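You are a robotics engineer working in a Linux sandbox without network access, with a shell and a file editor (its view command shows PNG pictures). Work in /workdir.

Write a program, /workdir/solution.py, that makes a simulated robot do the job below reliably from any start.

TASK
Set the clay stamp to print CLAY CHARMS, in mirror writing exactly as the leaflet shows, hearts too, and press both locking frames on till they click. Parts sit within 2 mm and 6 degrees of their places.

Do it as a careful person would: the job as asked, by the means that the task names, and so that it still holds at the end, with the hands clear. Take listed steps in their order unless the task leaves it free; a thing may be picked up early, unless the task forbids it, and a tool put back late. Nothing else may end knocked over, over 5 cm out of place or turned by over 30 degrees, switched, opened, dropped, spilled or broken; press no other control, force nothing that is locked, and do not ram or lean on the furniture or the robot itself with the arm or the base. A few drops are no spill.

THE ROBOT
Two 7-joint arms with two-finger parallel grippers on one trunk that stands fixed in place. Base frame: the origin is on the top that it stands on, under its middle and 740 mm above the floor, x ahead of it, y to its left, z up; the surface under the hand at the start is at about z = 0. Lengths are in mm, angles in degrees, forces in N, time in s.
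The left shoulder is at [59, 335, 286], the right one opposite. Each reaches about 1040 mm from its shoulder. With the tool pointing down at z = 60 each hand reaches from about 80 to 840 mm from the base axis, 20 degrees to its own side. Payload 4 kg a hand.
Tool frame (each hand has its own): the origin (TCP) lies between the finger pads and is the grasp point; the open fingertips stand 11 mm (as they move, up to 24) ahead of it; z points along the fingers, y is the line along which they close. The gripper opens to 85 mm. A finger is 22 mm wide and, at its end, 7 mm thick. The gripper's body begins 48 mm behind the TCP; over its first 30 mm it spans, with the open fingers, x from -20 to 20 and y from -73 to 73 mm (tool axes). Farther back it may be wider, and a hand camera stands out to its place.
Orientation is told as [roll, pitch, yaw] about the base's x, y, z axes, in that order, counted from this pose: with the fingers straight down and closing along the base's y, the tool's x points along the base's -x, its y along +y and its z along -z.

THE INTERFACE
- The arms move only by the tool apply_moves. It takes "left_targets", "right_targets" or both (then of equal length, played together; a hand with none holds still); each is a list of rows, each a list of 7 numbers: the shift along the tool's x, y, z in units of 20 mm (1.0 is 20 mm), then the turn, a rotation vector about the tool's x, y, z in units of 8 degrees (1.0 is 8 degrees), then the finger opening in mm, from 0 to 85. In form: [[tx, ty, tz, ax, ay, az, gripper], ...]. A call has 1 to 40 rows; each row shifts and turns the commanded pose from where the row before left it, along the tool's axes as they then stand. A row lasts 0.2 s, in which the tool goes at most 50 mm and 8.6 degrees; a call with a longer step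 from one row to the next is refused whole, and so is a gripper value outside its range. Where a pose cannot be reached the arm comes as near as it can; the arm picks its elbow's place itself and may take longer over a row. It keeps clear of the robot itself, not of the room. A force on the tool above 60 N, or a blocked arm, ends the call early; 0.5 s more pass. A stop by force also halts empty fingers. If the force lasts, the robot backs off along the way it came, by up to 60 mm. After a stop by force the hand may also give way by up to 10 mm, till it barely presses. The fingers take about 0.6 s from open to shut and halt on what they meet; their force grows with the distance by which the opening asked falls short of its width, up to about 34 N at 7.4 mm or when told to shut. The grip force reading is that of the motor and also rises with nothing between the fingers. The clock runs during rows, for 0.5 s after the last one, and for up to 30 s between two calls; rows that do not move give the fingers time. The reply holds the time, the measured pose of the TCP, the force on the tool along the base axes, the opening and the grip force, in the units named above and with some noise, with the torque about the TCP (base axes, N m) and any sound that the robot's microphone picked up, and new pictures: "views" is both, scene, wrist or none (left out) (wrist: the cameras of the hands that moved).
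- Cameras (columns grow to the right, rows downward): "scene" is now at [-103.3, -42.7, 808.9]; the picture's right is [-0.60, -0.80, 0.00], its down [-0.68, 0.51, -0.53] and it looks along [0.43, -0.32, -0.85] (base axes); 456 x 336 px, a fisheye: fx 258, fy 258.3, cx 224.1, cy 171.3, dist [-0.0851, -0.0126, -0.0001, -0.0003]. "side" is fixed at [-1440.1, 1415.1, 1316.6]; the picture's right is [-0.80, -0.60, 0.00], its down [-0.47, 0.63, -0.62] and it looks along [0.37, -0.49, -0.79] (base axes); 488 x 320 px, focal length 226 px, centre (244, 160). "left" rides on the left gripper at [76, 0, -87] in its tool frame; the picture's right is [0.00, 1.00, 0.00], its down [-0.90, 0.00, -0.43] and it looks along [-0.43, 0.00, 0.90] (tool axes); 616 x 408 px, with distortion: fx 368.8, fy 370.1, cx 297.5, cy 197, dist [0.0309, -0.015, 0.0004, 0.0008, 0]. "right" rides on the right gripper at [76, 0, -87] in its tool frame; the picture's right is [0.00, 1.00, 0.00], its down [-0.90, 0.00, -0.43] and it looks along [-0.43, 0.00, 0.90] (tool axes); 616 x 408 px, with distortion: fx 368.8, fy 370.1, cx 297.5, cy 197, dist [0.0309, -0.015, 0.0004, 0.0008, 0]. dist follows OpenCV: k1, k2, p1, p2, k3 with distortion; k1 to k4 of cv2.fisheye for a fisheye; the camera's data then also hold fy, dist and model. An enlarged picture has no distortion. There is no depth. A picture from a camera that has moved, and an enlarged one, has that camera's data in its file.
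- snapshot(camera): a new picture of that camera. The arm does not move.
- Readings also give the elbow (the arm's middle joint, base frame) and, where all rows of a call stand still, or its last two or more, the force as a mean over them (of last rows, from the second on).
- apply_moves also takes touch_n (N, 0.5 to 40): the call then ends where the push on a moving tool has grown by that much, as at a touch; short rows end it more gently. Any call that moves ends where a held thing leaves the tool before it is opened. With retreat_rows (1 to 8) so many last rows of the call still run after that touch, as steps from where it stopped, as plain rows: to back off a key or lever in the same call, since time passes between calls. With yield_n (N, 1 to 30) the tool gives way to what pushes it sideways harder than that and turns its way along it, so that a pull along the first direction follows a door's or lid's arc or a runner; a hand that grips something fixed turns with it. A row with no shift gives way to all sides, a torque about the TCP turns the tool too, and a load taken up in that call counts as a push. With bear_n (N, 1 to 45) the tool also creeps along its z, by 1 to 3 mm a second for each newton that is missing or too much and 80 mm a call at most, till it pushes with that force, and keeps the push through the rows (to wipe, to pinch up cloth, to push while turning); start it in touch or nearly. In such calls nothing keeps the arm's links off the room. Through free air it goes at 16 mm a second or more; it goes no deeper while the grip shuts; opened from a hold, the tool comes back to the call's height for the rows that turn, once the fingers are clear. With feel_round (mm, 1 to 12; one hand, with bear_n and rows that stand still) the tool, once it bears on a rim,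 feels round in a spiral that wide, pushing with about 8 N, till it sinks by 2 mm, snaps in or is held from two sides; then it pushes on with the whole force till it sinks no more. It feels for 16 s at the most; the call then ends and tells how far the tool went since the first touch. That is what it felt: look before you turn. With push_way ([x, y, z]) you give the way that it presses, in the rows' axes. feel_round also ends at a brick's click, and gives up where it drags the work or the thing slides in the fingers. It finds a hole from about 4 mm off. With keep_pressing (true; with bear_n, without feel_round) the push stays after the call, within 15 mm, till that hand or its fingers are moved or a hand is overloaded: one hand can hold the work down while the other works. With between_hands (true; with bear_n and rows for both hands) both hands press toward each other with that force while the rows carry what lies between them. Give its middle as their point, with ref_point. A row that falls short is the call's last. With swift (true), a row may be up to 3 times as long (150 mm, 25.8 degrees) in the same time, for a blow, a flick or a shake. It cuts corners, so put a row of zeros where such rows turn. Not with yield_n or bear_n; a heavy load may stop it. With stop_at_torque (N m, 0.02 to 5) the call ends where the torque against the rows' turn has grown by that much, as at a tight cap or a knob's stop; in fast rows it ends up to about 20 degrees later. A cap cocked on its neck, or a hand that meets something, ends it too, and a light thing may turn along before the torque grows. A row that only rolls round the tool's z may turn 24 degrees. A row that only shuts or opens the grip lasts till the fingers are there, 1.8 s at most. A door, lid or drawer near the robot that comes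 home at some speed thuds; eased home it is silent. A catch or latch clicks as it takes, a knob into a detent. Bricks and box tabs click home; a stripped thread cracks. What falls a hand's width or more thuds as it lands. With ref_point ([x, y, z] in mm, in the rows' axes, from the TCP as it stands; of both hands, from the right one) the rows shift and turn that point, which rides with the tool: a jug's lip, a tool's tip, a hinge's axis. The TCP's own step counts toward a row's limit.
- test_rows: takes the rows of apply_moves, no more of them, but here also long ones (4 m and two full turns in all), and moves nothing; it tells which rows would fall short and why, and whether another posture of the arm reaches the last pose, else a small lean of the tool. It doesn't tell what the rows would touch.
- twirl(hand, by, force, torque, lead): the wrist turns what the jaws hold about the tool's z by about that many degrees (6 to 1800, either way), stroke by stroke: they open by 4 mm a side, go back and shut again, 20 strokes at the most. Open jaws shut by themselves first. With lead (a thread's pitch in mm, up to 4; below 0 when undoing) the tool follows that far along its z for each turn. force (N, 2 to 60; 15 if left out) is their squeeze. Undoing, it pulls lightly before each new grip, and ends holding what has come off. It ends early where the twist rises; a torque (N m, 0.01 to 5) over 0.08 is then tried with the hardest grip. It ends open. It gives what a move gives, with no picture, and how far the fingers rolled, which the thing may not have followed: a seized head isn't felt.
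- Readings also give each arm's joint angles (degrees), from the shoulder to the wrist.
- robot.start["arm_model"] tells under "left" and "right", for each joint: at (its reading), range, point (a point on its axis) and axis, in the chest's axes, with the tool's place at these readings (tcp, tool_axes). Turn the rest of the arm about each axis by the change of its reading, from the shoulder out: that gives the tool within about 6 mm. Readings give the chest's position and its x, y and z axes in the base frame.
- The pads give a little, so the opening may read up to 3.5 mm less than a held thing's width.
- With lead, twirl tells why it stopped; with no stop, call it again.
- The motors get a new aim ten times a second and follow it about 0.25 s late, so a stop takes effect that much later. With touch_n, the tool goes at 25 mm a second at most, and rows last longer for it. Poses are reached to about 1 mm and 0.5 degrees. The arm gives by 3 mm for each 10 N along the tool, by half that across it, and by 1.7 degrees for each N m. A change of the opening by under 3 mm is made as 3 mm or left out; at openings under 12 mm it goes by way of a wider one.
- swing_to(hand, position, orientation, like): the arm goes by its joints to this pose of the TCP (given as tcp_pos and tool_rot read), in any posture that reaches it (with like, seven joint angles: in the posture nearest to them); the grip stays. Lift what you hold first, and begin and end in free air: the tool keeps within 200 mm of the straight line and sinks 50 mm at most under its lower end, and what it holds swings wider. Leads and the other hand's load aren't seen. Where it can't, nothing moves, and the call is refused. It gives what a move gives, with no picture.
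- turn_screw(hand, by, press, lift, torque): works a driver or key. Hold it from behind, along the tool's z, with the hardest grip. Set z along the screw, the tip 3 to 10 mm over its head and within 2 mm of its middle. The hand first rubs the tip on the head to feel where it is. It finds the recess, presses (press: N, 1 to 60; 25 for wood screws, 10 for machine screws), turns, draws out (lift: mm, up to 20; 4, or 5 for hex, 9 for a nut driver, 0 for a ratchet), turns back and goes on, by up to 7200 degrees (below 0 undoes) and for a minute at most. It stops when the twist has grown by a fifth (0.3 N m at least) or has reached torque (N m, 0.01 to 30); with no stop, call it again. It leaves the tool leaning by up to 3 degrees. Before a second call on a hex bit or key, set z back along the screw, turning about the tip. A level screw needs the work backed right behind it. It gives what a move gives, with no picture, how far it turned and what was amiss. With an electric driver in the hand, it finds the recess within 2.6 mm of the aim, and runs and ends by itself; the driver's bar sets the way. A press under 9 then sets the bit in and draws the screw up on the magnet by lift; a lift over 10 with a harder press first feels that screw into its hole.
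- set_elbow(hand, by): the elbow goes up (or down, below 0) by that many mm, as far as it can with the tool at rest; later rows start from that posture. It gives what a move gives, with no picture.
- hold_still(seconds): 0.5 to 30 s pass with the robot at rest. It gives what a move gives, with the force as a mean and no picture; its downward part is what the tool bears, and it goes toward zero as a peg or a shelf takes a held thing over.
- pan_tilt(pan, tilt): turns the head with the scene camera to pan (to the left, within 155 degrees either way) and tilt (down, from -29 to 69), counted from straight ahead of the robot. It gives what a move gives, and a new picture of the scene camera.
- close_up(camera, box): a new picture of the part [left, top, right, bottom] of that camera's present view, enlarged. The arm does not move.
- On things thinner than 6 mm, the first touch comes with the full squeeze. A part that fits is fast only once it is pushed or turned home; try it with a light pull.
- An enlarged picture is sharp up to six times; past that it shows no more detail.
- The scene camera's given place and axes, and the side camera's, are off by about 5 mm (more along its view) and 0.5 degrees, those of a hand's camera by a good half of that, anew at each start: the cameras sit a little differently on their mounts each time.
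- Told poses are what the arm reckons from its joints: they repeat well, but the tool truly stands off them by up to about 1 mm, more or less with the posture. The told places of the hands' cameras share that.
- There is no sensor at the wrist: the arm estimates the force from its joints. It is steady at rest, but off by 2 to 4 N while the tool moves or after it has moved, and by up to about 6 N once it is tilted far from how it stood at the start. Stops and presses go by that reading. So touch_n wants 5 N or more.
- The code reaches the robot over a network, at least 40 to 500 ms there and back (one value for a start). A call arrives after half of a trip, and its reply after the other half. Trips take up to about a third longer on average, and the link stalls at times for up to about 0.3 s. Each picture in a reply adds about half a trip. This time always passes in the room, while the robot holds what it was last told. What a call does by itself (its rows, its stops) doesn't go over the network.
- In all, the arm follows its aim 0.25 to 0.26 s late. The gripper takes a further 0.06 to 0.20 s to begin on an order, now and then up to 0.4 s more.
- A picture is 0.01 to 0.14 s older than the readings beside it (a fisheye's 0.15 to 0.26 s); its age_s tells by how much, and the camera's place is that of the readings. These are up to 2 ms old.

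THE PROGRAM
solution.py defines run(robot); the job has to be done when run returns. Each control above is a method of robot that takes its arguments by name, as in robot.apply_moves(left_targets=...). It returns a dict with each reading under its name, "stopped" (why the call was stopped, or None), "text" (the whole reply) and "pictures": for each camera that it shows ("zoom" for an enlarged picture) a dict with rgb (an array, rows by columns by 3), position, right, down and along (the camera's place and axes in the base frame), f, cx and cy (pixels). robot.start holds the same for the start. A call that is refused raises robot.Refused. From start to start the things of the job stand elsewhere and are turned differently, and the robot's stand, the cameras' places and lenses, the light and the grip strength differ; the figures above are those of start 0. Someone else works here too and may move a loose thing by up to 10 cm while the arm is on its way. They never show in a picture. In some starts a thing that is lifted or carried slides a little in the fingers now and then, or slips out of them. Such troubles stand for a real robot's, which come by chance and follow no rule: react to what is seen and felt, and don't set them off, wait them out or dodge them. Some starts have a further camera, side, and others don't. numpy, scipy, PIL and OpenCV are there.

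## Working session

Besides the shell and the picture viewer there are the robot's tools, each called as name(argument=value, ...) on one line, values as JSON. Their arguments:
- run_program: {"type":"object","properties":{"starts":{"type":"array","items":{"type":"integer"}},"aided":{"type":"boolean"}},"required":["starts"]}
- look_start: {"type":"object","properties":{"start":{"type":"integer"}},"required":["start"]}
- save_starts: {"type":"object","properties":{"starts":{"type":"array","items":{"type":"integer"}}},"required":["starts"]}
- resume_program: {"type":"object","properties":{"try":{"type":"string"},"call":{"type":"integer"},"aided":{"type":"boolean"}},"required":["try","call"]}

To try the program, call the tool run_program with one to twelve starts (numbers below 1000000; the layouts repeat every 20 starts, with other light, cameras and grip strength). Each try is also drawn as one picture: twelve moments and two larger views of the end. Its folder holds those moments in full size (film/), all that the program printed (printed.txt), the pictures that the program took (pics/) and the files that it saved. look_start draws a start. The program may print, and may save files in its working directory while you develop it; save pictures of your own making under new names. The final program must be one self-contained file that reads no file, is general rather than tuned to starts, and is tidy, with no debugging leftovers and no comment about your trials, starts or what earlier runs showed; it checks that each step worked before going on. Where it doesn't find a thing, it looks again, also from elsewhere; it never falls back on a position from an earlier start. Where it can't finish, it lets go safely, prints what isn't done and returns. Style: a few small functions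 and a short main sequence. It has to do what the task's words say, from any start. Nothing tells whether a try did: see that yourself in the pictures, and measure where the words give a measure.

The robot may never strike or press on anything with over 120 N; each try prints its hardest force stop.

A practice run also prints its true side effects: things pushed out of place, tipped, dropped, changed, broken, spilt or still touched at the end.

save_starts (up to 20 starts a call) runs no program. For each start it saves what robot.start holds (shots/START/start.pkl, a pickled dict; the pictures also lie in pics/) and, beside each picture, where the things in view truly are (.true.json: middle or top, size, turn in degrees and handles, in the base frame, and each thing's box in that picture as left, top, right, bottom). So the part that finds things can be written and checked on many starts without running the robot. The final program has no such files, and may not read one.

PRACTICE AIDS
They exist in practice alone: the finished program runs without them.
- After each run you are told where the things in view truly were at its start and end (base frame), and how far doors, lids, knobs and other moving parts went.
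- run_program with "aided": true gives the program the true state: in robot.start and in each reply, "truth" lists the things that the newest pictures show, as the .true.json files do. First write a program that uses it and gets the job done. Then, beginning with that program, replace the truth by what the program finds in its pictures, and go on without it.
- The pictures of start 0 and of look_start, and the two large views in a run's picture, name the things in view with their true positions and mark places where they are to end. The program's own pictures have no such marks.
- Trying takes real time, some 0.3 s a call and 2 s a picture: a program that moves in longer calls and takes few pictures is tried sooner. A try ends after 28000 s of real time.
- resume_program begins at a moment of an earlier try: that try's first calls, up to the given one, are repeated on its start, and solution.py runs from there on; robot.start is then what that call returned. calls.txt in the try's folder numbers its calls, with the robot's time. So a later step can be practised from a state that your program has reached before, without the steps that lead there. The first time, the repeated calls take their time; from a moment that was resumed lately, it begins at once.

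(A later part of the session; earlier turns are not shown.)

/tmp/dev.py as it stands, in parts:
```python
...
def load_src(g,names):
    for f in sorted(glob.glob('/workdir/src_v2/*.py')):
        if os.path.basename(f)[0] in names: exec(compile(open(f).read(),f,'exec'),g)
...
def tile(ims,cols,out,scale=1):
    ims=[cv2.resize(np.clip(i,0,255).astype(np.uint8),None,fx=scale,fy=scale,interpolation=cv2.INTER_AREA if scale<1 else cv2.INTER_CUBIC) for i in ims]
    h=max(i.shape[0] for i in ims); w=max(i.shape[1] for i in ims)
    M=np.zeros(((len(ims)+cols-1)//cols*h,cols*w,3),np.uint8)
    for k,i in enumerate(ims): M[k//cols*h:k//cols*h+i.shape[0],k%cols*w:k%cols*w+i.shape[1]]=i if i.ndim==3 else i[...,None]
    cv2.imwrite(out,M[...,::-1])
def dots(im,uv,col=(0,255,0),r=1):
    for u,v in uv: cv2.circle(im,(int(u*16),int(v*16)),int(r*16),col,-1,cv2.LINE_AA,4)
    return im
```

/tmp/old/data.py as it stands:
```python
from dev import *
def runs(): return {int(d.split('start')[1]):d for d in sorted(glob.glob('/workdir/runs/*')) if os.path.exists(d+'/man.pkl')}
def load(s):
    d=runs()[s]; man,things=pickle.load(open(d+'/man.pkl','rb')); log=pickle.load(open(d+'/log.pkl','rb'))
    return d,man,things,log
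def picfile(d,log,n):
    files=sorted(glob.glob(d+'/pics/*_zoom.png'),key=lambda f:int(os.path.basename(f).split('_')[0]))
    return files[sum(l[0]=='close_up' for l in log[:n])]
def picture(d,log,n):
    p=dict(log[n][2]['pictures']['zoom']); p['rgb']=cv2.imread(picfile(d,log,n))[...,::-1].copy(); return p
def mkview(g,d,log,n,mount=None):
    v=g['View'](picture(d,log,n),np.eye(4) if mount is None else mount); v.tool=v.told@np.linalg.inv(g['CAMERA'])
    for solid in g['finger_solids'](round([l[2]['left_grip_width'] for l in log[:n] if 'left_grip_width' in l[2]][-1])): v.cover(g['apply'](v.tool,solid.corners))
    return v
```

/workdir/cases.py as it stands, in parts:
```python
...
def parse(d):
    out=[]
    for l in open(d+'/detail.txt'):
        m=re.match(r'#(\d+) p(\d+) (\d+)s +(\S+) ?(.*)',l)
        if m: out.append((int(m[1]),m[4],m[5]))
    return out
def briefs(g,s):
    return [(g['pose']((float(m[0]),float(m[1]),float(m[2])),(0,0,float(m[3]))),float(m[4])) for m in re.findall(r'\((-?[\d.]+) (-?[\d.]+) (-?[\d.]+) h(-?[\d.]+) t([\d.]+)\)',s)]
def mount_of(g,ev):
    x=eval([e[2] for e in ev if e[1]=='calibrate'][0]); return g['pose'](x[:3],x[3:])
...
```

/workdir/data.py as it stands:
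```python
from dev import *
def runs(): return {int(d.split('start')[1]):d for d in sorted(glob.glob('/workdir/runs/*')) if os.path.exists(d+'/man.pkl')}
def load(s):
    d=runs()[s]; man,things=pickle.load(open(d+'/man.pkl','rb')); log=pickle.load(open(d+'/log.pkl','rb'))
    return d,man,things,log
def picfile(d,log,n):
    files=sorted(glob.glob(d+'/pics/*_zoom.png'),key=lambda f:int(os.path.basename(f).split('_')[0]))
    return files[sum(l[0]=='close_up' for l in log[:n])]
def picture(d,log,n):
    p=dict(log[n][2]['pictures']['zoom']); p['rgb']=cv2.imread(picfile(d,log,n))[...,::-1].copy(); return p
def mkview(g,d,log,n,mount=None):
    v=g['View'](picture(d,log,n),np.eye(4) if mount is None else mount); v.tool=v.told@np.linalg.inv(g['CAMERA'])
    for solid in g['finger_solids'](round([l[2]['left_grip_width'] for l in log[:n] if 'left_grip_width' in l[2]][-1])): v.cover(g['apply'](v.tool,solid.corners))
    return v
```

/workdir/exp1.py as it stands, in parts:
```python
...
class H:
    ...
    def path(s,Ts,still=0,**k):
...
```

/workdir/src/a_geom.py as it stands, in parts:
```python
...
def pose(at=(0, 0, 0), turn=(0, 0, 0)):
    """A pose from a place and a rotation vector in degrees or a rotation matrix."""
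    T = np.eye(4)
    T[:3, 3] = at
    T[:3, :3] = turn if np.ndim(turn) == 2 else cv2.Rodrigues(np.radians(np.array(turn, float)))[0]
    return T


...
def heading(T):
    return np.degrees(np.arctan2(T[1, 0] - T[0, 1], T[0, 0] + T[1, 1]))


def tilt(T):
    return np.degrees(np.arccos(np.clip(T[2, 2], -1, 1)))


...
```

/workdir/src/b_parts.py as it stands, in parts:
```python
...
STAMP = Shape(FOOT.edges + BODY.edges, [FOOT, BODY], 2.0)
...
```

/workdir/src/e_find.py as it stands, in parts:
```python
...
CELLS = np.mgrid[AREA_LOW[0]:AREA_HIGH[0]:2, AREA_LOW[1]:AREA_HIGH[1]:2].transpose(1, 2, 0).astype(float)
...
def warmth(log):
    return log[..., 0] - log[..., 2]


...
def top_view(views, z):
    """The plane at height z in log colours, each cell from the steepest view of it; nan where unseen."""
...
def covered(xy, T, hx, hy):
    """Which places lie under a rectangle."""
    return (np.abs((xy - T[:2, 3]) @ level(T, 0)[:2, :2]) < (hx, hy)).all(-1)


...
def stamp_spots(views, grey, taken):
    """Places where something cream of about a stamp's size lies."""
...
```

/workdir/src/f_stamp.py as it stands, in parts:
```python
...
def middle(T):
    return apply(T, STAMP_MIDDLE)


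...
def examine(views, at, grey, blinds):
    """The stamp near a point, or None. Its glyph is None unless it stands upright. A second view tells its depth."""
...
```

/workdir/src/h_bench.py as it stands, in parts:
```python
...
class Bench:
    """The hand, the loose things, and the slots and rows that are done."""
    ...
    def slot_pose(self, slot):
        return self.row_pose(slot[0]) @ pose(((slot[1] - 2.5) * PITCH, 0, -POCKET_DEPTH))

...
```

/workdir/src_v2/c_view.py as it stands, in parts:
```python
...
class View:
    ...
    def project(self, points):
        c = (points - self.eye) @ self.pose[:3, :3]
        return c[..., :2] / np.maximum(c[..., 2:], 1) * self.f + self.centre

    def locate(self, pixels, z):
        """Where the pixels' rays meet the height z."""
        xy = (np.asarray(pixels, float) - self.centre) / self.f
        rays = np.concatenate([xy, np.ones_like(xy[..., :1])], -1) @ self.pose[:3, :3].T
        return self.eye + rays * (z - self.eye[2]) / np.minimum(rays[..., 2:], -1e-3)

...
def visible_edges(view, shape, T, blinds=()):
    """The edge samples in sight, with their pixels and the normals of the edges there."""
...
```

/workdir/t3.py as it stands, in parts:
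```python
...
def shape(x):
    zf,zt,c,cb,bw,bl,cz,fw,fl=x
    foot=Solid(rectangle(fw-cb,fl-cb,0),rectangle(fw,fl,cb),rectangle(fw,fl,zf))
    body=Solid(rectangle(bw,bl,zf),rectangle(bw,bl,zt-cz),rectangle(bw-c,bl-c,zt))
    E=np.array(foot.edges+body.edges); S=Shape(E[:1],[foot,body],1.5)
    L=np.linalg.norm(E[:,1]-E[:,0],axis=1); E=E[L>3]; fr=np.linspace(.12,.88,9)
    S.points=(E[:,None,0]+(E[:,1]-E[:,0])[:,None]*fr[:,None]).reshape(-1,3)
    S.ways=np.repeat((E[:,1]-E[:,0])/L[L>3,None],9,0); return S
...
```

run_program(starts=[42,51,56,64,66,68,73,75])

```text
start 42: the program ran to its end; ended at 935 s after 566 calls; force stops 0; side effects: none; picture: runs/022_start42/film.png
truly, at the start (base frame, mm): steel stamp plate middle [470.0, -40.0, 22.0], turned -180.0 degrees; heart stamp middle [661.0, -7.0, 23.0], turned -103.0 degrees; letter c stamp middle [135.0, -46.0, 23.0], turned -8.0 degrees; letter l stamp middle [294.0, -179.0, 23.0], turned 30.0 degrees; letter a stamp middle [598.0, -5.0, 23.0], turned 151.0 degrees; letter y stamp middle [744.0, -149.0, 23.0], turned 167.0 degrees; letter c stamp middle [230.0, -38.0, 23.0], turned 145.0 degrees; letter h stamp middle [805.0, 16.0, 23.0], turned -18.0 degrees; letter a stamp middle [639.0, -60.0, 23.0], turned 16.0 degrees; letter r stamp middle [186.0, -145.0, 23.0], turned 18.0 degrees; letter m stamp middle [586.0, -53.0, 23.0], turned 77.0 degrees; letter s stamp middle [401.0, -123.0, 23.0], turned -79.0 degrees; locking frame middle [535.0, -184.0, 13.0], turned 158.0 degrees; locking frame middle [470.0, 70.0, 14.0], turned -180.0 degrees; stamp ware board middle [470.0, -30.0, 5.0], turned -180.0 degrees; letter t stamp middle [250.0, -100.0, 23.0], turned -6.0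 degrees
truly, at the end (base frame, mm): steel stamp plate middle [470.0, -40.0, 22.0], turned -180.0 degrees; heart stamp middle [487.0, -14.0, 36.0], turned 7.0 degrees; letter c stamp middle [135.0, -46.0, 23.0], turned -8.0 degrees; letter l stamp middle [458.0, -66.0, 31.0], turned -180.0 degrees; letter a stamp middle [482.0, -66.0, 31.0], turned -180.0 degrees; letter y stamp middle [505.0, -66.0, 31.0], turned 180.0 degrees; letter c stamp middle [435.0, -66.0, 31.0], turned 180.0 degrees; letter h stamp middle [805.0, 16.0, 23.0], turned -18.0 degrees; letter a stamp middle [639.0, -60.0, 23.0], turned 16.0 degrees; letter r stamp middle [186.0, -145.0, 23.0], turned 18.0 degrees; letter m stamp middle [586.0, -53.0, 23.0], turned 77.0 degrees; letter s stamp middle [401.0, -123.0, 23.0], turned -79.0 degrees; locking frame middle [535.0, -184.0, 13.0], turned 158.0 degrees; locking frame middle [470.0, 70.0, 14.0], turned -180.0 degrees; stamp ware board middle [470.0, -30.0, 5.0], turned -180.0 degrees; letter t stamp middle [250.0, -100.0, 23.0], turned -6.0 degrees
Looking again: test drop
Looking again: test drop
Looking again: test drop
Looking again: no stamp * is in sight
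Looking again: no stamp * is in sight
Looking again: no stamp * is in sight
Looking again: no stamp * is in sight
Looking again: no stamp * is in sight
Looking again: no stamp * is in sight
Looking again: no stamp * is in sight
Looking again: no stamp * is in sight
Looking again: no stamp * is in sight
Looking again: no stamp * is in sight
Not done: the stamp * in row 1, pocket 6
Not done: the stamp S in row 2, pocket 1
Not done: the stamp M in row 2, pocket 2
Not done: the stamp R in row 2, pocket 3
Not done: the stamp A in row 2, pocket 4
Not done: the stamp H in row 2, pocket 5
Not done: the stamp C in row 2, pocket 6
Not done: the frame of row 1
Not done: the frame of row 2
calls 567 pics 286 sim 935 real 1507

start 51: the program ran to its end; ended at 1469 s after 817 calls; force stops 0; side effects: none; picture: runs/022_start51/film.png
truly, at the start (base frame, mm): steel stamp plate middle [470.0, -40.0, 22.0], turned -180.0 degrees; heart stamp middle [684.0, 46.0, 23.0], turned -123.0 degrees; letter c stamp middle [203.0, -77.0, 23.0], turned -162.0 degrees; letter l stamp middle [148.0, -34.0, 23.0], turned 153.0 degrees; letter a stamp middle [597.0, -96.0, 23.0], turned 47.0 degrees; letter y stamp middle [655.0, -165.0, 23.0], turned 118.0 degrees; heart stamp middle [283.0, -167.0, 23.0], turned 73.0 degrees; letter c stamp middle [289.0, 80.0, 23.0], turned -159.0 degrees; letter h stamp middle [740.0, 19.0, 23.0], turned -3.0 degrees; letter a stamp middle [687.0, -31.0, 23.0], turned 112.0 degrees; letter r stamp middle [133.0, -86.0, 23.0], turned -37.0 degrees; letter m stamp middle [613.0, 78.0, 23.0], turned 173.0 degrees; letter s stamp middle [461.0, 117.0, 23.0], turned 10.0 degrees; locking frame middle [456.0, -179.0, 14.0],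 turned -166.0 degrees; locking frame middle [470.0, 70.0, 14.0], turned -180.0 degrees; letter t stamp middle [250.0, -100.0, 23.0], turned -6.0 degrees
truly, at the end (base frame, mm): steel stamp plate middle [471.0, -41.0, 22.0], turned -180.0 degrees; heart stamp middle [412.0, -67.0, 31.0], turned -180.0 degrees; letter c stamp middle [412.0, -15.0, 31.0], turned -180.0 degrees; letter a stamp middle [482.0, -66.0, 31.0], turned -180.0 degrees; letter y stamp middle [506.0, -67.0, 31.0], turned 180.0 degrees; letter h stamp middle [436.0, -14.0, 31.0], turned 0.0 degrees; letter a stamp middle [459.0, -15.0, 31.0], turned 180.0 degrees; letter r stamp middle [483.0, -14.0, 31.0], turned -180.0 degrees; letter m stamp middle [506.0, -14.0, 31.0], turned -180.0 degrees; letter s stamp middle [530.0, -14.0, 31.0], turned 1.0 degrees; locking frame middle [471.0, -67.0, 32.0], turned -180.0 degrees; locking frame middle [471.0, -15.0, 32.0], turned 180.0 degrees; stamp ware board middle [470.0, -30.0, 5.0], turned -180.0 degrees; letter e stamp middle [690.0, -100.0, 23.0], turned 171.0 degrees; letter t stamp middle [250.0, -100.0, 23.0], turned -6.0 degrees
Looking again: test drop
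Looking again: test drop
Looking again: a stamp is not where it was
Looking again: test drop
Looking again: stopped in row 6 (left hand): the held thing left the tool; the commanded pose is now the measured one
Looking again: test drop
Looking again: test drop
Looking again: stopped in row 3 (left hand): the held thing left the tool; the commanded pose is now the measured one
Looking again: test drop
calls 818 pics 289 sim 1469 real 2290

start 56: the program ran to its end; ended at 935 s after 551 calls; force stops 0; side effects: none; picture: runs/022_start56/film.png
truly, at the start (base frame, mm): steel stamp plate middle [472.0, -42.0, 22.0], turned -179.0 degrees; heart stamp middle [662.0, -55.0, 23.0], turned -40.0 degrees; letter c stamp middle [146.0, -29.0, 23.0], turned -111.0 degrees; letter l stamp middle [351.0, -63.0, 23.0], turned 21.0 degrees; letter a stamp middle [607.0, -8.0, 23.0], turned -65.0 degrees; letter y stamp middle [849.0, -97.0, 23.0], turned -5.0 degrees; heart stamp middle [213.0, 36.0, 23.0], turned 94.0 degrees; letter h stamp middle [723.0, 72.0, 23.0], turned 176.0 degrees; letter a stamp middle [682.0, -10.0, 23.0], turned -180.0 degrees; letter r stamp middle [301.0, 55.0, 23.0], turned 1.0 degrees; letter m stamp middle [605.0, -75.0, 23.0], turned 47.0 degrees; letter s stamp middle [265.0, 0.0, 23.0], turned -118.0 degrees; locking frame middle [543.0, -166.0, 14.0], turned 154.0 degrees; locking frame middle [470.0, 68.0, 14.0], turned -179.0 degrees; stamp ware board middle [471.0, -32.0, 5.0], turned -179.0 degrees; letter t stamp middle [253.0, -106.0, 23.0], turned -5.0 degrees
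truly, at the end (base frame, mm): steel stamp plate middle [472.0, -43.0, 22.0], turned -179.0 degrees; letter c stamp middle [413.0, -18.0, 31.0], turned -179.0 degrees; letter l stamp middle [460.0, -69.0, 31.0], turned -179.0 degrees; letter a stamp middle [484.0, -68.0, 31.0], turned -179.0 degrees; letter y stamp middle [508.0, -68.0, 31.0], turned -179.0 degrees; letter h stamp middle [436.0, -17.0, 31.0], turned -179.0 degrees; letter a stamp middle [459.0, -17.0, 31.0], turned -179.0 degrees; letter r stamp middle [483.0, -16.0, 31.0], turned -179.0 degrees; letter m stamp middle [506.0, -16.0, 31.0], turned -179.0 degrees; locking frame middle [472.0, -69.0, 32.0], turned -179.0 degrees; locking frame middle [471.0, -17.0, 32.0], turned -179.0 degrees; stamp ware board middle [472.0, -32.0, 5.0], turned -179.0 degrees; letter t stamp middle [253.0, -107.0, 23.0], turned -5.0 degrees
Looking again: stopped in row 5 (left hand): the held thing left the tool; the commanded pose is now the measured one
Looking again: test drop
Looking again: test drop
calls 552 pics 183 sim 935 real 1478

start 64: the program ran to its end; ended at 1369 s after 743 calls; force stops 0; side effects: none; picture: runs/022_start64/film.png
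truly, at the start (base frame, mm): steel stamp plate middle [470.0, -40.0, 22.0], turned -180.0 degrees; heart stamp middle [690.0, 22.0, 23.0], turned -164.0 degrees; letter c stamp middle [300.0, -95.0, 23.0], turned 38.0 degrees; letter l stamp middle [128.0, 75.0, 23.0], turned -122.0 degrees; letter a stamp middle [667.0, -52.0, 23.0], turned 115.0 degrees; letter y stamp middle [773.0, -171.0, 23.0], turned 4.0 degrees; heart stamp middle [170.0, -105.0, 23.0], turned -134.0 degrees; letter c stamp middle [129.0, -35.0, 23.0], turned -138.0 degrees; letter h stamp middle [772.0, 51.0, 23.0], turned -160.0 degrees; letter a stamp middle [616.0, -75.0, 23.0], turned 0.0 degrees; letter r stamp middle [308.0, 81.0, 23.0], turned -144.0 degrees; letter m stamp middle [652.0, 9.0, 23.0], turned -174.0 degrees; letter s stamp middle [330.0, 31.0, 23.0], turned -147.0 degrees; locking frame middle [475.0, -189.0, 13.0], turned 156.0 degrees; locking frame middle [470.0, 70.0, 14.0], turned -180.0 degrees; stamp ware board middle [470.0, -30.0, 5.0], turned -180.0 degrees
truly, at the end (base frame, mm): steel stamp plate middle [471.0, -41.0, 22.0], turned -180.0 degrees; heart stamp middle [529.0, -67.0, 31.0], turned 180.0 degrees; letter a stamp middle [482.0, -67.0, 31.0], turned -180.0 degrees; letter y stamp middle [506.0, -67.0, 31.0], turned -180.0 degrees; letter c stamp middle [412.0, -15.0, 31.0], turned 180.0 degrees; letter h stamp middle [435.0, -15.0, 31.0], turned -180.0 degrees; letter a stamp middle [459.0, -15.0, 31.0], turned -180.0 degrees; letter r stamp middle [482.0, -15.0, 31.0], turned -180.0 degrees; letter m stamp middle [506.0, -15.0, 31.0], turned -180.0 degrees; locking frame middle [471.0, -67.0, 32.0], turned -180.0 degrees; locking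 frame middle [471.0, -15.0, 32.0], turned -180.0 degrees; stamp ware board middle [470.0, -30.0, 5.0], turned -180.0 degrees; letter e stamp middle [690.0, -100.0, 23.0], turned 171.0 degrees; letter t stamp middle [250.0, -100.0, 23.0], turned -6.0 degrees
Looking again: test drop
Looking again: test drop
Looking again: test drop
Looking again: the grip missed
Looking again: test drop
Looking again: test drop
Looking again: test drop
calls 744 pics 265 sim 1369 real 2001

start 66: the program ran to its end; ended at 1019 s after 565 calls; force stops 0; side effects: none; picture: runs/022_start66/film.png
truly, at the start (base frame, mm): steel stamp plate middle [470.0, -40.0, 22.0], turned -180.0 degrees; heart stamp middle [668.0, -1.0, 23.0], turned -174.0 degrees; letter c stamp middle [314.0, -112.0, 23.0], turned 13.0 degrees; letter l stamp middle [200.0, -133.0, 23.0], turned -65.0 degrees; letter a stamp middle [594.0, 29.0, 23.0], turned -28.0 degrees; letter y stamp middle [806.0, -102.0, 23.0], turned -105.0 degrees; heart stamp middle [274.0, -51.0, 23.0], turned -78.0 degrees; letter c stamp middle [349.0, 54.0, 23.0], turned 136.0 degrees; letter h stamp middle [755.0, 40.0, 23.0], turned -180.0 degrees; letter a stamp middle [593.0, -95.0, 23.0], turned 66.0 degrees; letter r stamp middle [171.0, -75.0, 23.0], turned 69.0 degrees; letter m stamp middle [678.0, 69.0, 23.0], turned -50.0 degrees; letter s stamp middle [353.0, -133.0, 23.0], turned -16.0 degrees; locking frame middle [470.0, -145.0, 14.0], turned -180.0 degrees; locking frame middle [470.0, 70.0, 14.0], turned -180.0 degrees; stamp ware board middle [470.0, -30.0, 5.0], turned -180.0 degrees
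truly, at the end (base frame, mm): steel stamp plate middle [471.0, -40.0, 22.0], turned 180.0 degrees; heart stamp middle [413.0, -66.0, 31.0], turned -180.0 degrees; letter c stamp middle [413.0, -14.0, 31.0], turned 180.0 degrees; letter a stamp middle [460.0, -15.0, 31.0], turned 180.0 degrees; letter y stamp middle [507.0, -66.0, 31.0], turned 180.0 degrees; letter c stamp middle [436.0, -66.0, 31.0], turned 180.0 degrees; letter h stamp middle [436.0, -14.0, 31.0], turned 180.0 degrees; letter a stamp middle [483.0, -66.0, 31.0], turned 180.0 degrees; letter r stamp middle [483.0, -15.0, 31.0], turned 180.0 degrees; letter m stamp middle [507.0, -15.0, 31.0], turned 180.0 degrees; letter s stamp middle [530.0, -15.0, 31.0], turned 0.0 degrees; locking frame middle [471.0, -66.0, 32.0], turned 0.0 degrees; locking frame middle [471.0, -14.0, 32.0], turned 180.0 degrees; stamp ware board middle [471.0, -30.0, 5.0], turned -180.0 degrees; letter t stamp middle [251.0, -100.0, 23.0], turned -6.0 degrees
Looking again: test drop
Looking again: test drop
Looking again: test drop
calls 566 pics 190 sim 1019 real 1509

start 68: the program ran to its end; ended at 957 s after 572 calls; force stops 0; side effects: none; picture: runs/022_start68/film.png
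truly, at the start (base frame, mm): steel stamp plate middle [468.0, -27.0, 22.0], turned -6.0 degrees; heart stamp middle [686.0, 72.0, 23.0], turned -19.0 degrees; letter c stamp middle [133.0, -17.0, 23.0], turned -173.0 degrees; letter l stamp middle [242.0, -43.0, 23.0], turned -132.0 degrees; letter a stamp middle [581.0, -122.0, 23.0], turned -102.0 degrees; letter y stamp middle [798.0, -47.0, 23.0], turned -151.0 degrees; heart stamp middle [318.0, 56.0, 23.0], turned -134.0 degrees; letter c stamp middle [341.0, -126.0, 23.0], turned 124.0 degrees; letter h stamp middle [791.0, 92.0, 23.0], turned 18.0 degrees; letter a stamp middle [625.0, -100.0, 23.0], turned -173.0 degrees; letter r stamp middle [209.0, 27.0, 23.0], turned 94.0 degrees; letter m stamp middle [665.0, -19.0, 23.0], turned 124.0 degrees; locking frame middle [535.0, -168.0, 14.0], turned -178.0 degrees; locking frame middle [470.0, 70.0, 14.0], turned -180.0 degrees; stamp ware board middle [470.0, -30.0, 5.0], turned -180.0 degrees; letter t stamp middle [250.0, -100.0, 23.0], turned -6.0 degrees
truly, at the end (base frame, mm): steel stamp plate middle [468.0, -27.0, 22.0], turned -6.0 degrees; heart stamp middle [686.0, 72.0, 23.0], turned -19.0 degrees; letter c stamp middle [133.0, -17.0, 23.0], turned -173.0 degrees; letter l stamp middle [450.0, -52.0, 38.0], turned 87.0 degrees; letter a stamp middle [477.0, -55.0, 31.0], turned 174.0 degrees; letter y stamp middle [501.0, -57.0, 31.0], turned 174.0 degrees; heart stamp middle [524.0, -60.0, 31.0], turned 173.0 degrees; letter c stamp middle [341.0, -126.0, 23.0], turned 124.0 degrees; letter h stamp middle [791.0, 92.0, 23.0], turned 18.0 degrees; letter a stamp middle [625.0, -100.0, 23.0], turned -173.0 degrees; letter r stamp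 middle [209.0, 27.0, 23.0], turned 94.0 degrees; letter m stamp middle [665.0, -19.0, 23.0], turned 124.0 degrees; locking frame middle [535.0, -168.0, 14.0], turned -178.0 degrees; locking frame middle [470.0, 70.0, 14.0], turned -180.0 degrees; stamp ware board middle [470.0, -30.0, 5.0], turned -180.0 degrees; letter t stamp middle [250.0, -100.0, 23.0], turned -6.0 degrees
Looking again: test drop
Looking again: no stamp L is in sight
Looking again: no stamp L is in sight
Looking again: no stamp L is in sight
Looking again: no stamp L is in sight
Looking again: no stamp L is in sight
Looking again: no stamp L is in sight
Looking again: no stamp L is in sight
Looking again: no stamp L is in sight
Looking again: no stamp L is in sight
Looking again: no stamp L is in sight
Looking again: no stamp L is in sight
Looking again: no stamp L is in sight
Not done: the stamp L in row 1, pocket 4
Not done: the stamp C in row 1, pocket 5
Not done: the stamp * in row 1, pocket 6
Not done: the stamp S in row 2, pocket 1
Not done: the stamp M in row 2, pocket 2
Not done: the stamp R in row 2, pocket 3
Not done: the stamp A in row 2, pocket 4
Not done: the stamp H in row 2, pocket 5
Not done: the stamp C in row 2, pocket 6
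Not done: the frame of row 1
Not done: the frame of row 2
calls 573 pics 337 sim 957 real 1748

start 73: the program ran to its end; ended at 1118 s after 686 calls; force stops 0; side effects: none; picture: runs/022_start73/film.png
truly, at the start (base frame, mm): steel stamp plate middle [470.0, -40.0, 22.0], turned -180.0 degrees; heart stamp middle [641.0, 74.0, 23.0], turned -20.0 degrees; letter c stamp middle [141.0, 84.0, 23.0], turned -130.0 degrees; letter l stamp middle [198.0, 61.0, 23.0], turned -141.0 degrees; letter a stamp middle [598.0, -3.0, 23.0], turned -124.0 degrees; letter y stamp middle [748.0, -46.0, 23.0], turned -61.0 degrees; heart stamp middle [283.0, -167.0, 23.0], turned 15.0 degrees; letter c stamp middle [304.0, 117.0, 23.0], turned 123.0 degrees; letter h stamp middle [734.0, 101.0, 23.0], turned 151.0 degrees; letter a stamp middle [616.0, -119.0, 23.0], turned -56.0 degrees; letter r stamp middle [117.0, 26.0, 23.0], turned -29.0 degrees; letter m stamp middle [590.0, 45.0, 23.0], turned 126.0 degrees; letter s stamp middle [369.0, 154.0, 11.0], turned 159.0 degrees; locking frame middle [469.0, -181.0, 14.0], turned 136.0 degrees; locking frame middle [470.0, 70.0, 14.0], turned -180.0 degrees; stamp ware board middle [470.0, -30.0, 5.0], turned -180.0 degrees
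truly, at the end (base frame, mm): steel stamp plate middle [470.0, -40.0, 22.0], turned -180.0 degrees; heart stamp middle [529.0, -66.0, 31.0], turned -180.0 degrees; letter c stamp middle [141.0, 84.0, 23.0], turned -130.0 degrees; letter a stamp middle [557.0, -57.0, 41.0], turned -155.0 degrees; letter y stamp middle [505.0, -66.0, 31.0], turned -180.0 degrees; heart stamp middle [411.0, -66.0, 31.0], turned -180.0 degrees; letter h stamp middle [734.0, 101.0, 23.0], turned 151.0 degrees; letter a stamp middle [482.0, -66.0, 31.0], turned 180.0 degrees; letter r stamp middle [482.0, -14.0, 31.0], turned -180.0 degrees; letter m stamp middle [505.0, -14.0, 31.0], turned 180.0 degrees; letter s stamp middle [529.0, -14.0, 31.0], turned -180.0 degrees; locking frame middle [469.0, -182.0, 14.0], turned 136.0 degrees; locking frame middle [470.0, 70.0, 14.0], turned -180.0 degrees; stamp ware board middle [470.0, -30.0, 5.0], turned -180.0 degrees; letter t stamp middle [250.0, -100.0, 23.0], turned -6.0 degrees
Looking again: test drop
Looking again: test drop
Looking again: no stamp A is in sight
Looking again: no stamp A is in sight
Looking again: no stamp A is in sight
Looking again: no stamp A is in sight
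Looking again: no stamp A is in sight
Looking again: no stamp A is in sight
Looking again: no stamp A is in sight
Looking again: no stamp A is in sight
Looking again: no stamp A is in sight
Looking again: no stamp A is in sight
Looking again: no stamp A is in sight
Not done: the stamp A in row 2, pocket 4
Not done: the stamp H in row 2, pocket 5
Not done: the stamp C in row 2, pocket 6
Not done: the frame of row 1
Not done: the frame of row 2
calls 687 pics 330 sim 1118 real 1833

start 75: the program ran to its end; ended at 1726 s after 732 calls; force stops 0; side effects: none; picture: runs/022_start75/film.png
truly, at the start (base frame, mm): steel stamp plate middle [470.0, -40.0, 22.0], turned -180.0 degrees; heart stamp middle [678.0, -32.0, 23.0], turned -105.0 degrees; letter c stamp middle [136.0, -52.0, 23.0], turned -174.0 degrees; letter l stamp middle [200.0, 7.0, 23.0], turned -30.0 degrees; letter a stamp middle [589.0, -4.0, 23.0], turned 124.0 degrees; letter y stamp middle [735.0, -157.0, 23.0], turned 65.0 degrees; heart stamp middle [115.0, 17.0, 23.0], turned -19.0 degrees; letter c stamp middle [303.0, 36.0, 23.0], turned 147.0 degrees; letter h stamp middle [792.0, 27.0, 23.0], turned 57.0 degrees; letter r stamp middle [218.0, -148.0, 23.0], turned 150.0 degrees; letter m stamp middle [595.0, 76.0, 23.0], turned -134.0 degrees; letter s stamp middle [468.0, 152.0, 11.0], turned 150.0 degrees; locking frame middle [408.0, -189.0, 13.0], turned -54.0 degrees; locking frame middle [470.0, 70.0, 14.0], turned -180.0 degrees; stamp ware board middle [470.0, -30.0, 5.0], turned -180.0 degrees; letter t stamp middle [250.0, -100.0, 23.0], turned -6.0 degrees
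truly, at the end (base frame, mm): steel stamp plate middle [471.0, -41.0, 22.0], turned -180.0 degrees; heart stamp middle [530.0, -67.0, 31.0], turned -180.0 degrees; letter c stamp middle [412.0, -15.0, 31.0], turned -180.0 degrees; letter l stamp middle [460.0, -67.0, 31.0], turned -180.0 degrees; letter a stamp middle [483.0, -67.0, 31.0], turned -180.0 degrees; letter y stamp middle [506.0, -67.0, 31.0], turned -180.0 degrees; heart stamp middle [412.0, -67.0, 31.0], turned -180.0 degrees; letter c stamp middle [436.0, -67.0, 31.0], turned -180.0 degrees; letter h stamp middle [436.0, -15.0, 31.0], turned 0.0 degrees; letter a stamp middle [459.0, -15.0, 31.0], turned 180.0 degrees; letter r stamp middle [483.0, -15.0, 31.0], turned -180.0 degrees; letter m stamp middle [506.0, -15.0, 31.0], turned -180.0 degrees; letter s stamp middle [530.0, -15.0, 31.0], turned 0.0 degrees; locking frame middle [483.0, -42.0, 32.0], turned 0.0 degrees; locking frame middle [470.0, 70.0, 14.0], turned -180.0 degrees; stamp ware board middle [470.0, -30.0, 5.0], turned -180.0 degrees
Looking again: the grip missed
Looking again: test drop
Looking again: no stamp S is in sight
Looking again: no stamp S is in sight
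Looking again: test drop
Looking again: no stamp S is in sight
Looking again: a part can't be reached
Looking again: test drop
Looking again: a part can't be reached
Looking again: a part can't be reached
Looking again: a part can't be reached
Looking again: a part can't be reached
Looking again: a part can't be reached
Not done: the frame of row 1
Not done: the frame of row 2
calls 733 pics 291 sim 1725 real 2714
```

```bash
cd /workdir; for s in 42 68 73; do echo == $s; awk '/DROPPED/{n=NR; buf=""} n&&NR<n+26{buf=buf"\n"$0} END{print buf}' runs/022_start$s/detail.txt | grep -v "examine 1 None q0.[0-3]\|examine 1 ('" | head -14| cut -c1-200; done; echo == 75; grep "DROPPED\|TROUBLE\|frame\|take" runs/022_start75/detail.txt | grep -v survey | tail -32 | cut -c1-170
```

```text
== 42

#197 p65 352s DROPPED at (358.2 -128.4 61.6 h-54.6 t0.4)
#197 p65 352s TROUBLE in look_at_plate test drop
#207 p69 367s fit_plate [-0.2 -0.3  0.2 -0.2] q0.78
#213 p72 384s examine 1 None q0.44
#214 p73 384s examine 1 None q0.43
#214 p73 384s survey plate (470.8 -41.1 9.1 h180.0 t0.0) stamps C(231,-39) C(136,-47) T(251,-101) R(187,-146) S(402,-124) A(640,-61) M(587,-54) E(690,-101) H(805,15) L(357,-131) frames ['(471.9 69.0 8
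#214 p73 384s plan_stamp (0, 3) L direct=True cost 0.5 open 31 lean 0 -> (459.0 -67.1 17.1 h180.0 t0.0)
#219 p75 399s examine 2 ('L', '(356.3 -130.2 9.0 h-55.9 t0.0)') q0.93
#219 p75 399s plan_stamp (0, 3) L direct=True cost 0.4 open 31 lean 0 -> (459.0 -67.1 17.1 h180.0 t0.0)
#223 p75 407s take True width 18.7 force [3.1, -0.1, -1.6]
#229 p76 418s fit_plate [ 1.2 -1.   0.   0.1] q0.73
#231 p77 420s measure_load [-0.4 -0.2  0.2  0.  -0.4 -0.1] q0.82
#231 p77 420s fit_plate [ 0.2  0.1 -0.1  0. ] q0.85
== 68

#148 p49 255s DROPPED at (452.8 -51.8 57.9 h173.7 t0.0)
#148 p49 255s TROUBLE in fit_on_plate test drop
#158 p53 268s fit_plate [ 0.8 -0.2  0.4 -0.1] q0.84
#159 p54 268s examine 1 None q0.42
#160 p55 268s examine 1 None q0.42
#166 p58 291s examine 1 None q0.41
#167 p59 291s examine 1 None q0.40
#168 p60 291s examine 1 None q0.42
#169 p61 291s examine 1 None q0.43
#170 p62 291s examine 1 None q0.41
#170 p62 291s survey plate (467.1 -26.9 9.1 h173.4 t0.0) stamps T(250,-100) C(133,-17) S(93,-3) R(209,27) C(341,-125) A(624,-99) H(790,92) E(689,-100) *(685,72) M(664,-19) frames ['(468.6 70.0 8.8 h0.
#173 p63 315s fit_plate [-0.8 -0.  -0.3  0.1] q0.74
#174 p64 315s seated True q0.80
== 73

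#301 p84 530s DROPPED at (135.5 21.1 57.7 h-33.3 t0.1)
#301 p84 530s TROUBLE in look_at_plate test drop
#311 p88 544s fit_plate [-0.3 -0.6  0.1 -0.1] q0.79
#315 p91 555s examine 1 None q0.47
#317 p92 561s survey plate (470.2 -39.9 9.0 h-180.0 t0.0) stamps T(251,-100) C(141,84) E(690,-100) R(120,25) H(734,102) frames ['(469.6 70.3 9.2 h-0.1 t0.7)', '(467.1 -183.0 0.5 h-42.1 t2.5)'] leaflet
#317 p92 561s plan_stamp (1, 2) R direct=True cost 0.6 open 31 lean 0 -> (481.9 -13.9 17.0 h-180.0 t0.0)
#322 p94 570s examine 2 ('R', '(120.0 24.1 9.0 h-36.0 t0.0)') q0.84
#322 p94 570s plan_stamp (1, 2) R direct=True cost 0.5 open 31 lean 0 -> (481.9 -13.9 17.0 h-180.0 t0.0)
#326 p94 577s take True width 18.9 force [0.1, -0.3, -1.0]
#332 p95 590s fit_plate [ 0.4  0.6  0.  -0. ] q0.69
#334 p96 592s measure_load [-0.3 -0.6  0.6 -0.3 -0.3 -0.4] q0.92
#334 p96 592s fit_plate [ 0.3 -0.5 -0.1  0.1] q0.77
#336 p96 596s lower True off [-0.5  0.3  0.3 -0.1  0.1 -0.1] force [-0.1, 0.1, 3.6]
== 75
#265 p79 604s DROPPED at (363.5 232.5 69.1 h169.9 t51.4)
#265 p79 604s TROUBLE in set_down test drop
#284 p90 635s TROUBLE in set_stamp no stamp S is in sight
#321 p117 718s TROUBLE in set_stamp no stamp S is in sight
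#360 p139 823s take True width 19.1 force [-1.5, -1.5, -1.5]
#362 p139 827s DROPPED at (403.1 352.1 70.5 h-134.6 t84.5)
#362 p139 827s TROUBLE in set_down test drop
#381 p150 859s TROUBLE in set_stamp no stamp S is in sight
#410 p170 906s TROUBLE in plan_stamp a part can't be reached
#439 p184 1024s take True width 18.8 force [-1.8, 1.0, -1.9]
#462 p188 1070s take True width 19.1 force [-0.5, 0.3, -0.7]
#484 p193 1110s take True width 18.8 force [-0.7, -0.2, -1.5]
#505 p198 1152s take True width 19.1 force [-1.6, 0.7, -1.4]
#526 p203 1206s take True width 19.1 force [-1.4, -0.4, -2.0]
#548 p208 1262s take True width 20.1 force [-1.8, -1.2, -1.6]
#564 p210 1293s take True width 19.1 force [-0.7, 0.2, -1.8]
#586 p215 1338s take True width 19.1 force [-1.0, 0.3, -1.6]
#619 p233 1387s examine_frame (409.7 -190.6 7.7 h-54.8 t5.3) q0.80
#619 p233 1387s plan_frame 0 (409.7 -190.6 7.7 h-54.8 t5.3) direct=True cost 0.2 open 44 lean 5 -> (471.9 -67.4 27.0 h-0.2 t0.0)
#623 p233 1399s take True width 32.0 force [-0.4, -1.2, -2.2]
#626 p233 1406s DROPPED at (486.9 -41.9 96.4 h-0.2 t0.0)
#626 p233 1406s TROUBLE in look_at_plate test drop
#640 p239 1437s examine_frame (484.7 -42.1 26.6 h-0.2 t0.9) q0.68
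#640 p239 1437s TROUBLE in plan_frame a part can't be reached
#664 p254 1515s examine_frame (484.6 -41.9 26.6 h-0.2 t1.0) q0.75
#664 p254 1515s TROUBLE in plan_frame a part can't be reached
#690 p269 1595s examine_frame (485.2 -41.8 26.6 h-0.3 t1.0) q0.80
#690 p269 1595s TROUBLE in plan_frame a part can't be reached
#704 p275 1632s examine_frame (485.1 -41.8 27.0 h-0.1 t0.9) q0.78
#704 p275 1632s TROUBLE in plan_frame a part can't be reached
#731 p291 1717s examine_frame (485.0 -41.9 26.5 h-0.3 t0.8) q0.77
#731 p291 1717s TROUBLE in plan_frame a part can't be reached
```

```bash
cd /workdir && python - <<'E'
from cases import *
ims=[]
for s in (42,68,73,75):
    d=f'runs/022_start{s}'; log=pickle.load(open(d+'/log.pkl','rb'))
    full=[i for i in range(len(log)) if log[i][0]=='close_up' and log[i][1]['box']==[0,0,616,408] and log[i][2]['pictures']['zoom']['position'][2]<300]
    ims.append(picture(d,log,full[-1])['rgb'])
tile(ims,2,'o.png',1)
E
```

```text
(no output)
```

View /workdir/o.png

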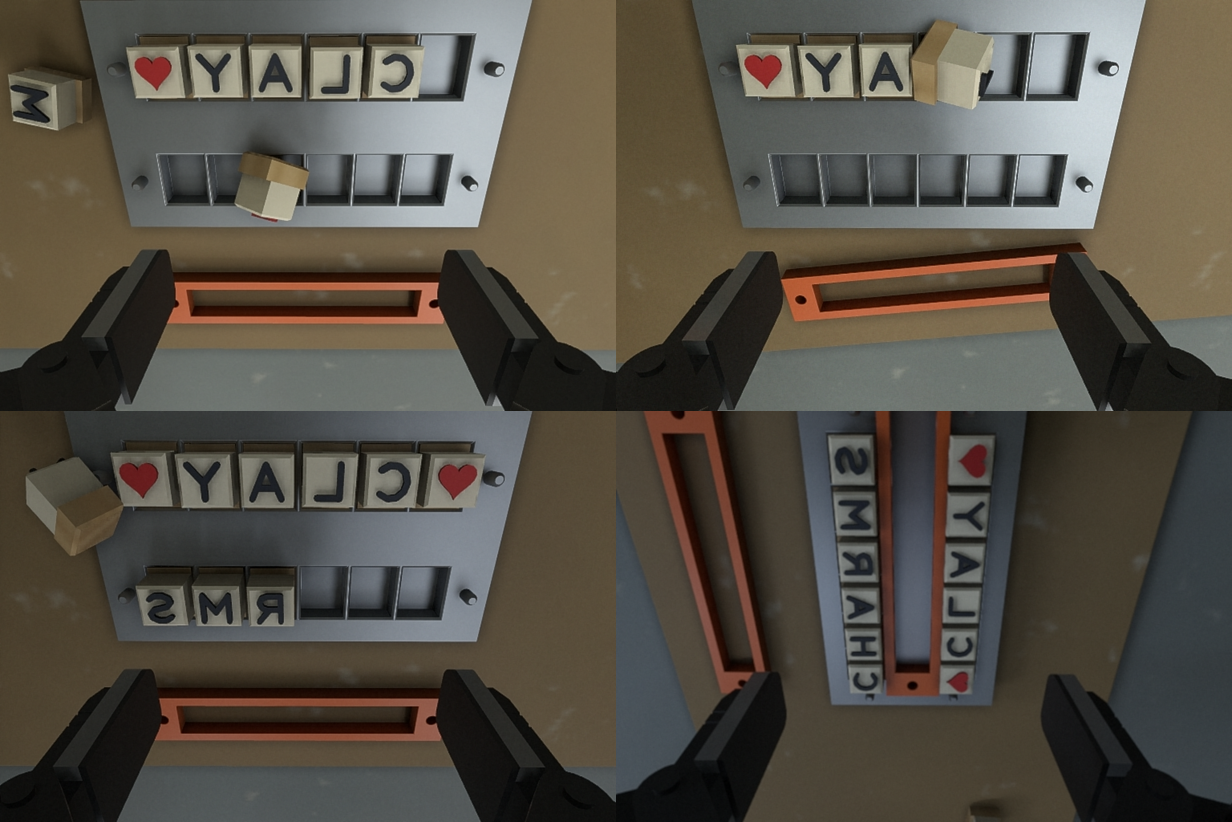

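```bash
cd /workdir && cat > t39.py <<'E'
from cases import *
load_src(globals(),'abcdefgh')
def brief(T): return '(%.1f %.1f %.1f h%.1f t%.1f)'%(*middle(T),heading(T),tilt(T))
ims=[]
for s,true in ((42,(487,-14,36)),(68,(450,-52,38)),(73,(557,-57,41)),):
    d=f'runs/022_start{s}'; log=pickle.load(open(d+'/log.pkl','rb')); ev=parse(d); mount=mount_of(globals(),ev)
    b=Bench.__new__(Bench); b.filled=set(); b.locked=set(); b.board=pose((470,-30,0)); cnt=0
    last=max(n for n,w,r in ev if w=='DROPPED')
    high=[i for i in range(len(log)) if log[i][0]=='close_up' and log[i][1]['box']==[0,0,616,408] and log[i][2]['pictures']['zoom']['position'][2]>330]
    for n,what,rest in ev:
        if what=='plan_stamp': slot=eval(rest[:6])
        if what=='seated' and rest.startswith('True') and n<last: b.filled.add(slot)
        if what=='survey' and n>last and cnt<3:
            cnt+=1; b.plate=briefs(globals(),rest)[0][0]; idx=[i for i in high if i<n][-4:]
            views=[mkview(globals(),d,log,i,mount) for i in idx]; b.grey=np.nanpercentile(warmth(top_view(views,0)),30)
            taken=np.zeros(CELLS.shape[:2],bool)
            for sl in b.filled: taken|=covered(CELLS,b.slot_pose(sl),17,16)
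            sp=[p for p in stamp_spots(views,b.grey,taken) if covered(p[:2],b.plate,110,70)]
            print(s,n,'spots',[p[:2].tolist() for p in sp])
            for i in range(idx[-1]+1,n+1):
                if log[i][0]=='close_up':
                    v=mkview(globals(),d,log,i,mount); c=np.array(v.rgb.shape[1::-1])/2
                    if np.abs(v.project(np.array(true,float))-c).max()<110:
                        at=v.locate(c,47)-(0,0,6); r=b.examine([v],at); r2=b.examine([v],np.array(true,float))
                        print('   ',i,at,[e[2] for e in ev if e[0]==i and e[1]=='examine'],r and brief(r.pose),r2 and brief(r2.pose))
                        im=v.rgb.astype(np.uint8).copy(); dots(im,v.project(at)[None],(255,0,0),4)
                        if r2: dots(im,visible_edges(v,STAMP,r2.pose)[1])
                        ims.append(im)
tile(ims,4,'o.png',0.7)
E
OMP_NUM_THREADS=1 python t39.py; python - <<'E'
from cases import *
load_src(globals(),'abcd')
for d in sorted(glob.glob('runs/0[12][0-9]_start*')):
    if not os.path.exists(d+'/log.pkl') or not os.path.exists(d+'/detail.txt'): continue
    log=pickle.load(open(d+'/log.pkl','rb')); take=None
    for n,what,rest in parse(d):
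        if what=='take': take=n
        if what=='TROUBLE' and 'left the tool' in rest and take:
            a,b=log[take][2],log[n][2]; print(d[5:],'w%.0f'%a['left_grip_width'],'%.1fs'%(b['t']-a['t']),a['left_tcp_pos'],b['left_tcp_pos'])
E
```

```text
42 214 spots [[480.0, -10.0]]
    211 [483.44 -11.17  41.  ] ['1 None q0.39'] None None
42 298 spots [[458.0, -76.0], [436.0, -68.0], [486.0, -16.0]]
    287 [473.7   -4.47  41.  ] ['1 None q0.43'] None None
42 329 spots [[480.0, -8.0], [458.0, -66.0], [436.0, -66.0]]
    324 [483.91 -13.89  41.  ] ['1 None q0.43'] None None
68 170 spots [[452.0, -52.0]]
    162 [442.72 -38.72  41.  ] ['1 None q0.37'] None None
68 200 spots [[444.0, -46.0]]
    194 [451.37 -49.7   41.  ] ['1 None q0.39'] None None
68 239 spots [[444.0, -50.0]]
    225 [451.55 -48.43  41.  ] ['1 None q0.55'] None (455.3 -46.7 40.2 h-92.4 t90.8)
73 317 spots [[564.0, -58.0]]
    315 [561.32 -61.12  41.  ] ['1 None q0.47'] None None
73 375 spots [[566.0, -62.0], [480.0, -8.0]]
    368 [563.15 -59.18  41.  ] ['1 None q0.53'] None None
73 412 spots [[566.0, -70.0], [482.0, -10.0]]
    404 [563.75 -54.92  41.  ] ['1 None q0.38'] None None
017_start1 w19 6.5s [539.6, -16.4, 73.2] [573.5, 11.6, 110.0]
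017_start18 w19 1.3s [650.1, 180.1, 46.2] [649.5, 180.4, 97.1]
017_start19 w32 23.0s [369.4, -172.6, 44.2] [470.1, -63.3, 61.7]
017_start19 w32 21.3s [479.0, 73.2, 44.4] [470.3, -10.7, 63.5]
017_start2 w32 17.4s [523.8, -184.3, 45.5] [470.6, -66.6, 63.3]
017_start2 w32 17.8s [579.5, 75.7, 45.0] [471.1, -14.9, 65.1]
017_start3 w32 19.1s [453.0, -156.9, 44.5] [520.8, -67.0, 70.1]
017_start3 w32 17.8s [510.6, 69.3, 44.2] [521.0, -14.9, 62.7]
017_start5 w32 21.0s [433.9, -195.2, 42.8] [473.5, -61.2, 73.5]
021_start42 w19 3.2s [735.5, -146.4, 56.3] [691.1, -17.8, 101.4]
021_start51 w19 3.0s [685.2, -26.0, 56.4] [665.2, -27.6, 98.7]
021_start51 w32 4.1s [461.1, 70.2, 43.5] [450.2, -26.5, 116.1]
022_start51 w19 3.2s [734.7, 20.0, 56.1] [613.3, -35.0, 114.8]
022_start51 w32 29.8s [325.1, -46.5, 43.4] [471.7, -65.3, 80.9]
022_start56 w19 2.8s [676.9, -10.5, 53.8] [584.6, -65.9, 109.3]
```

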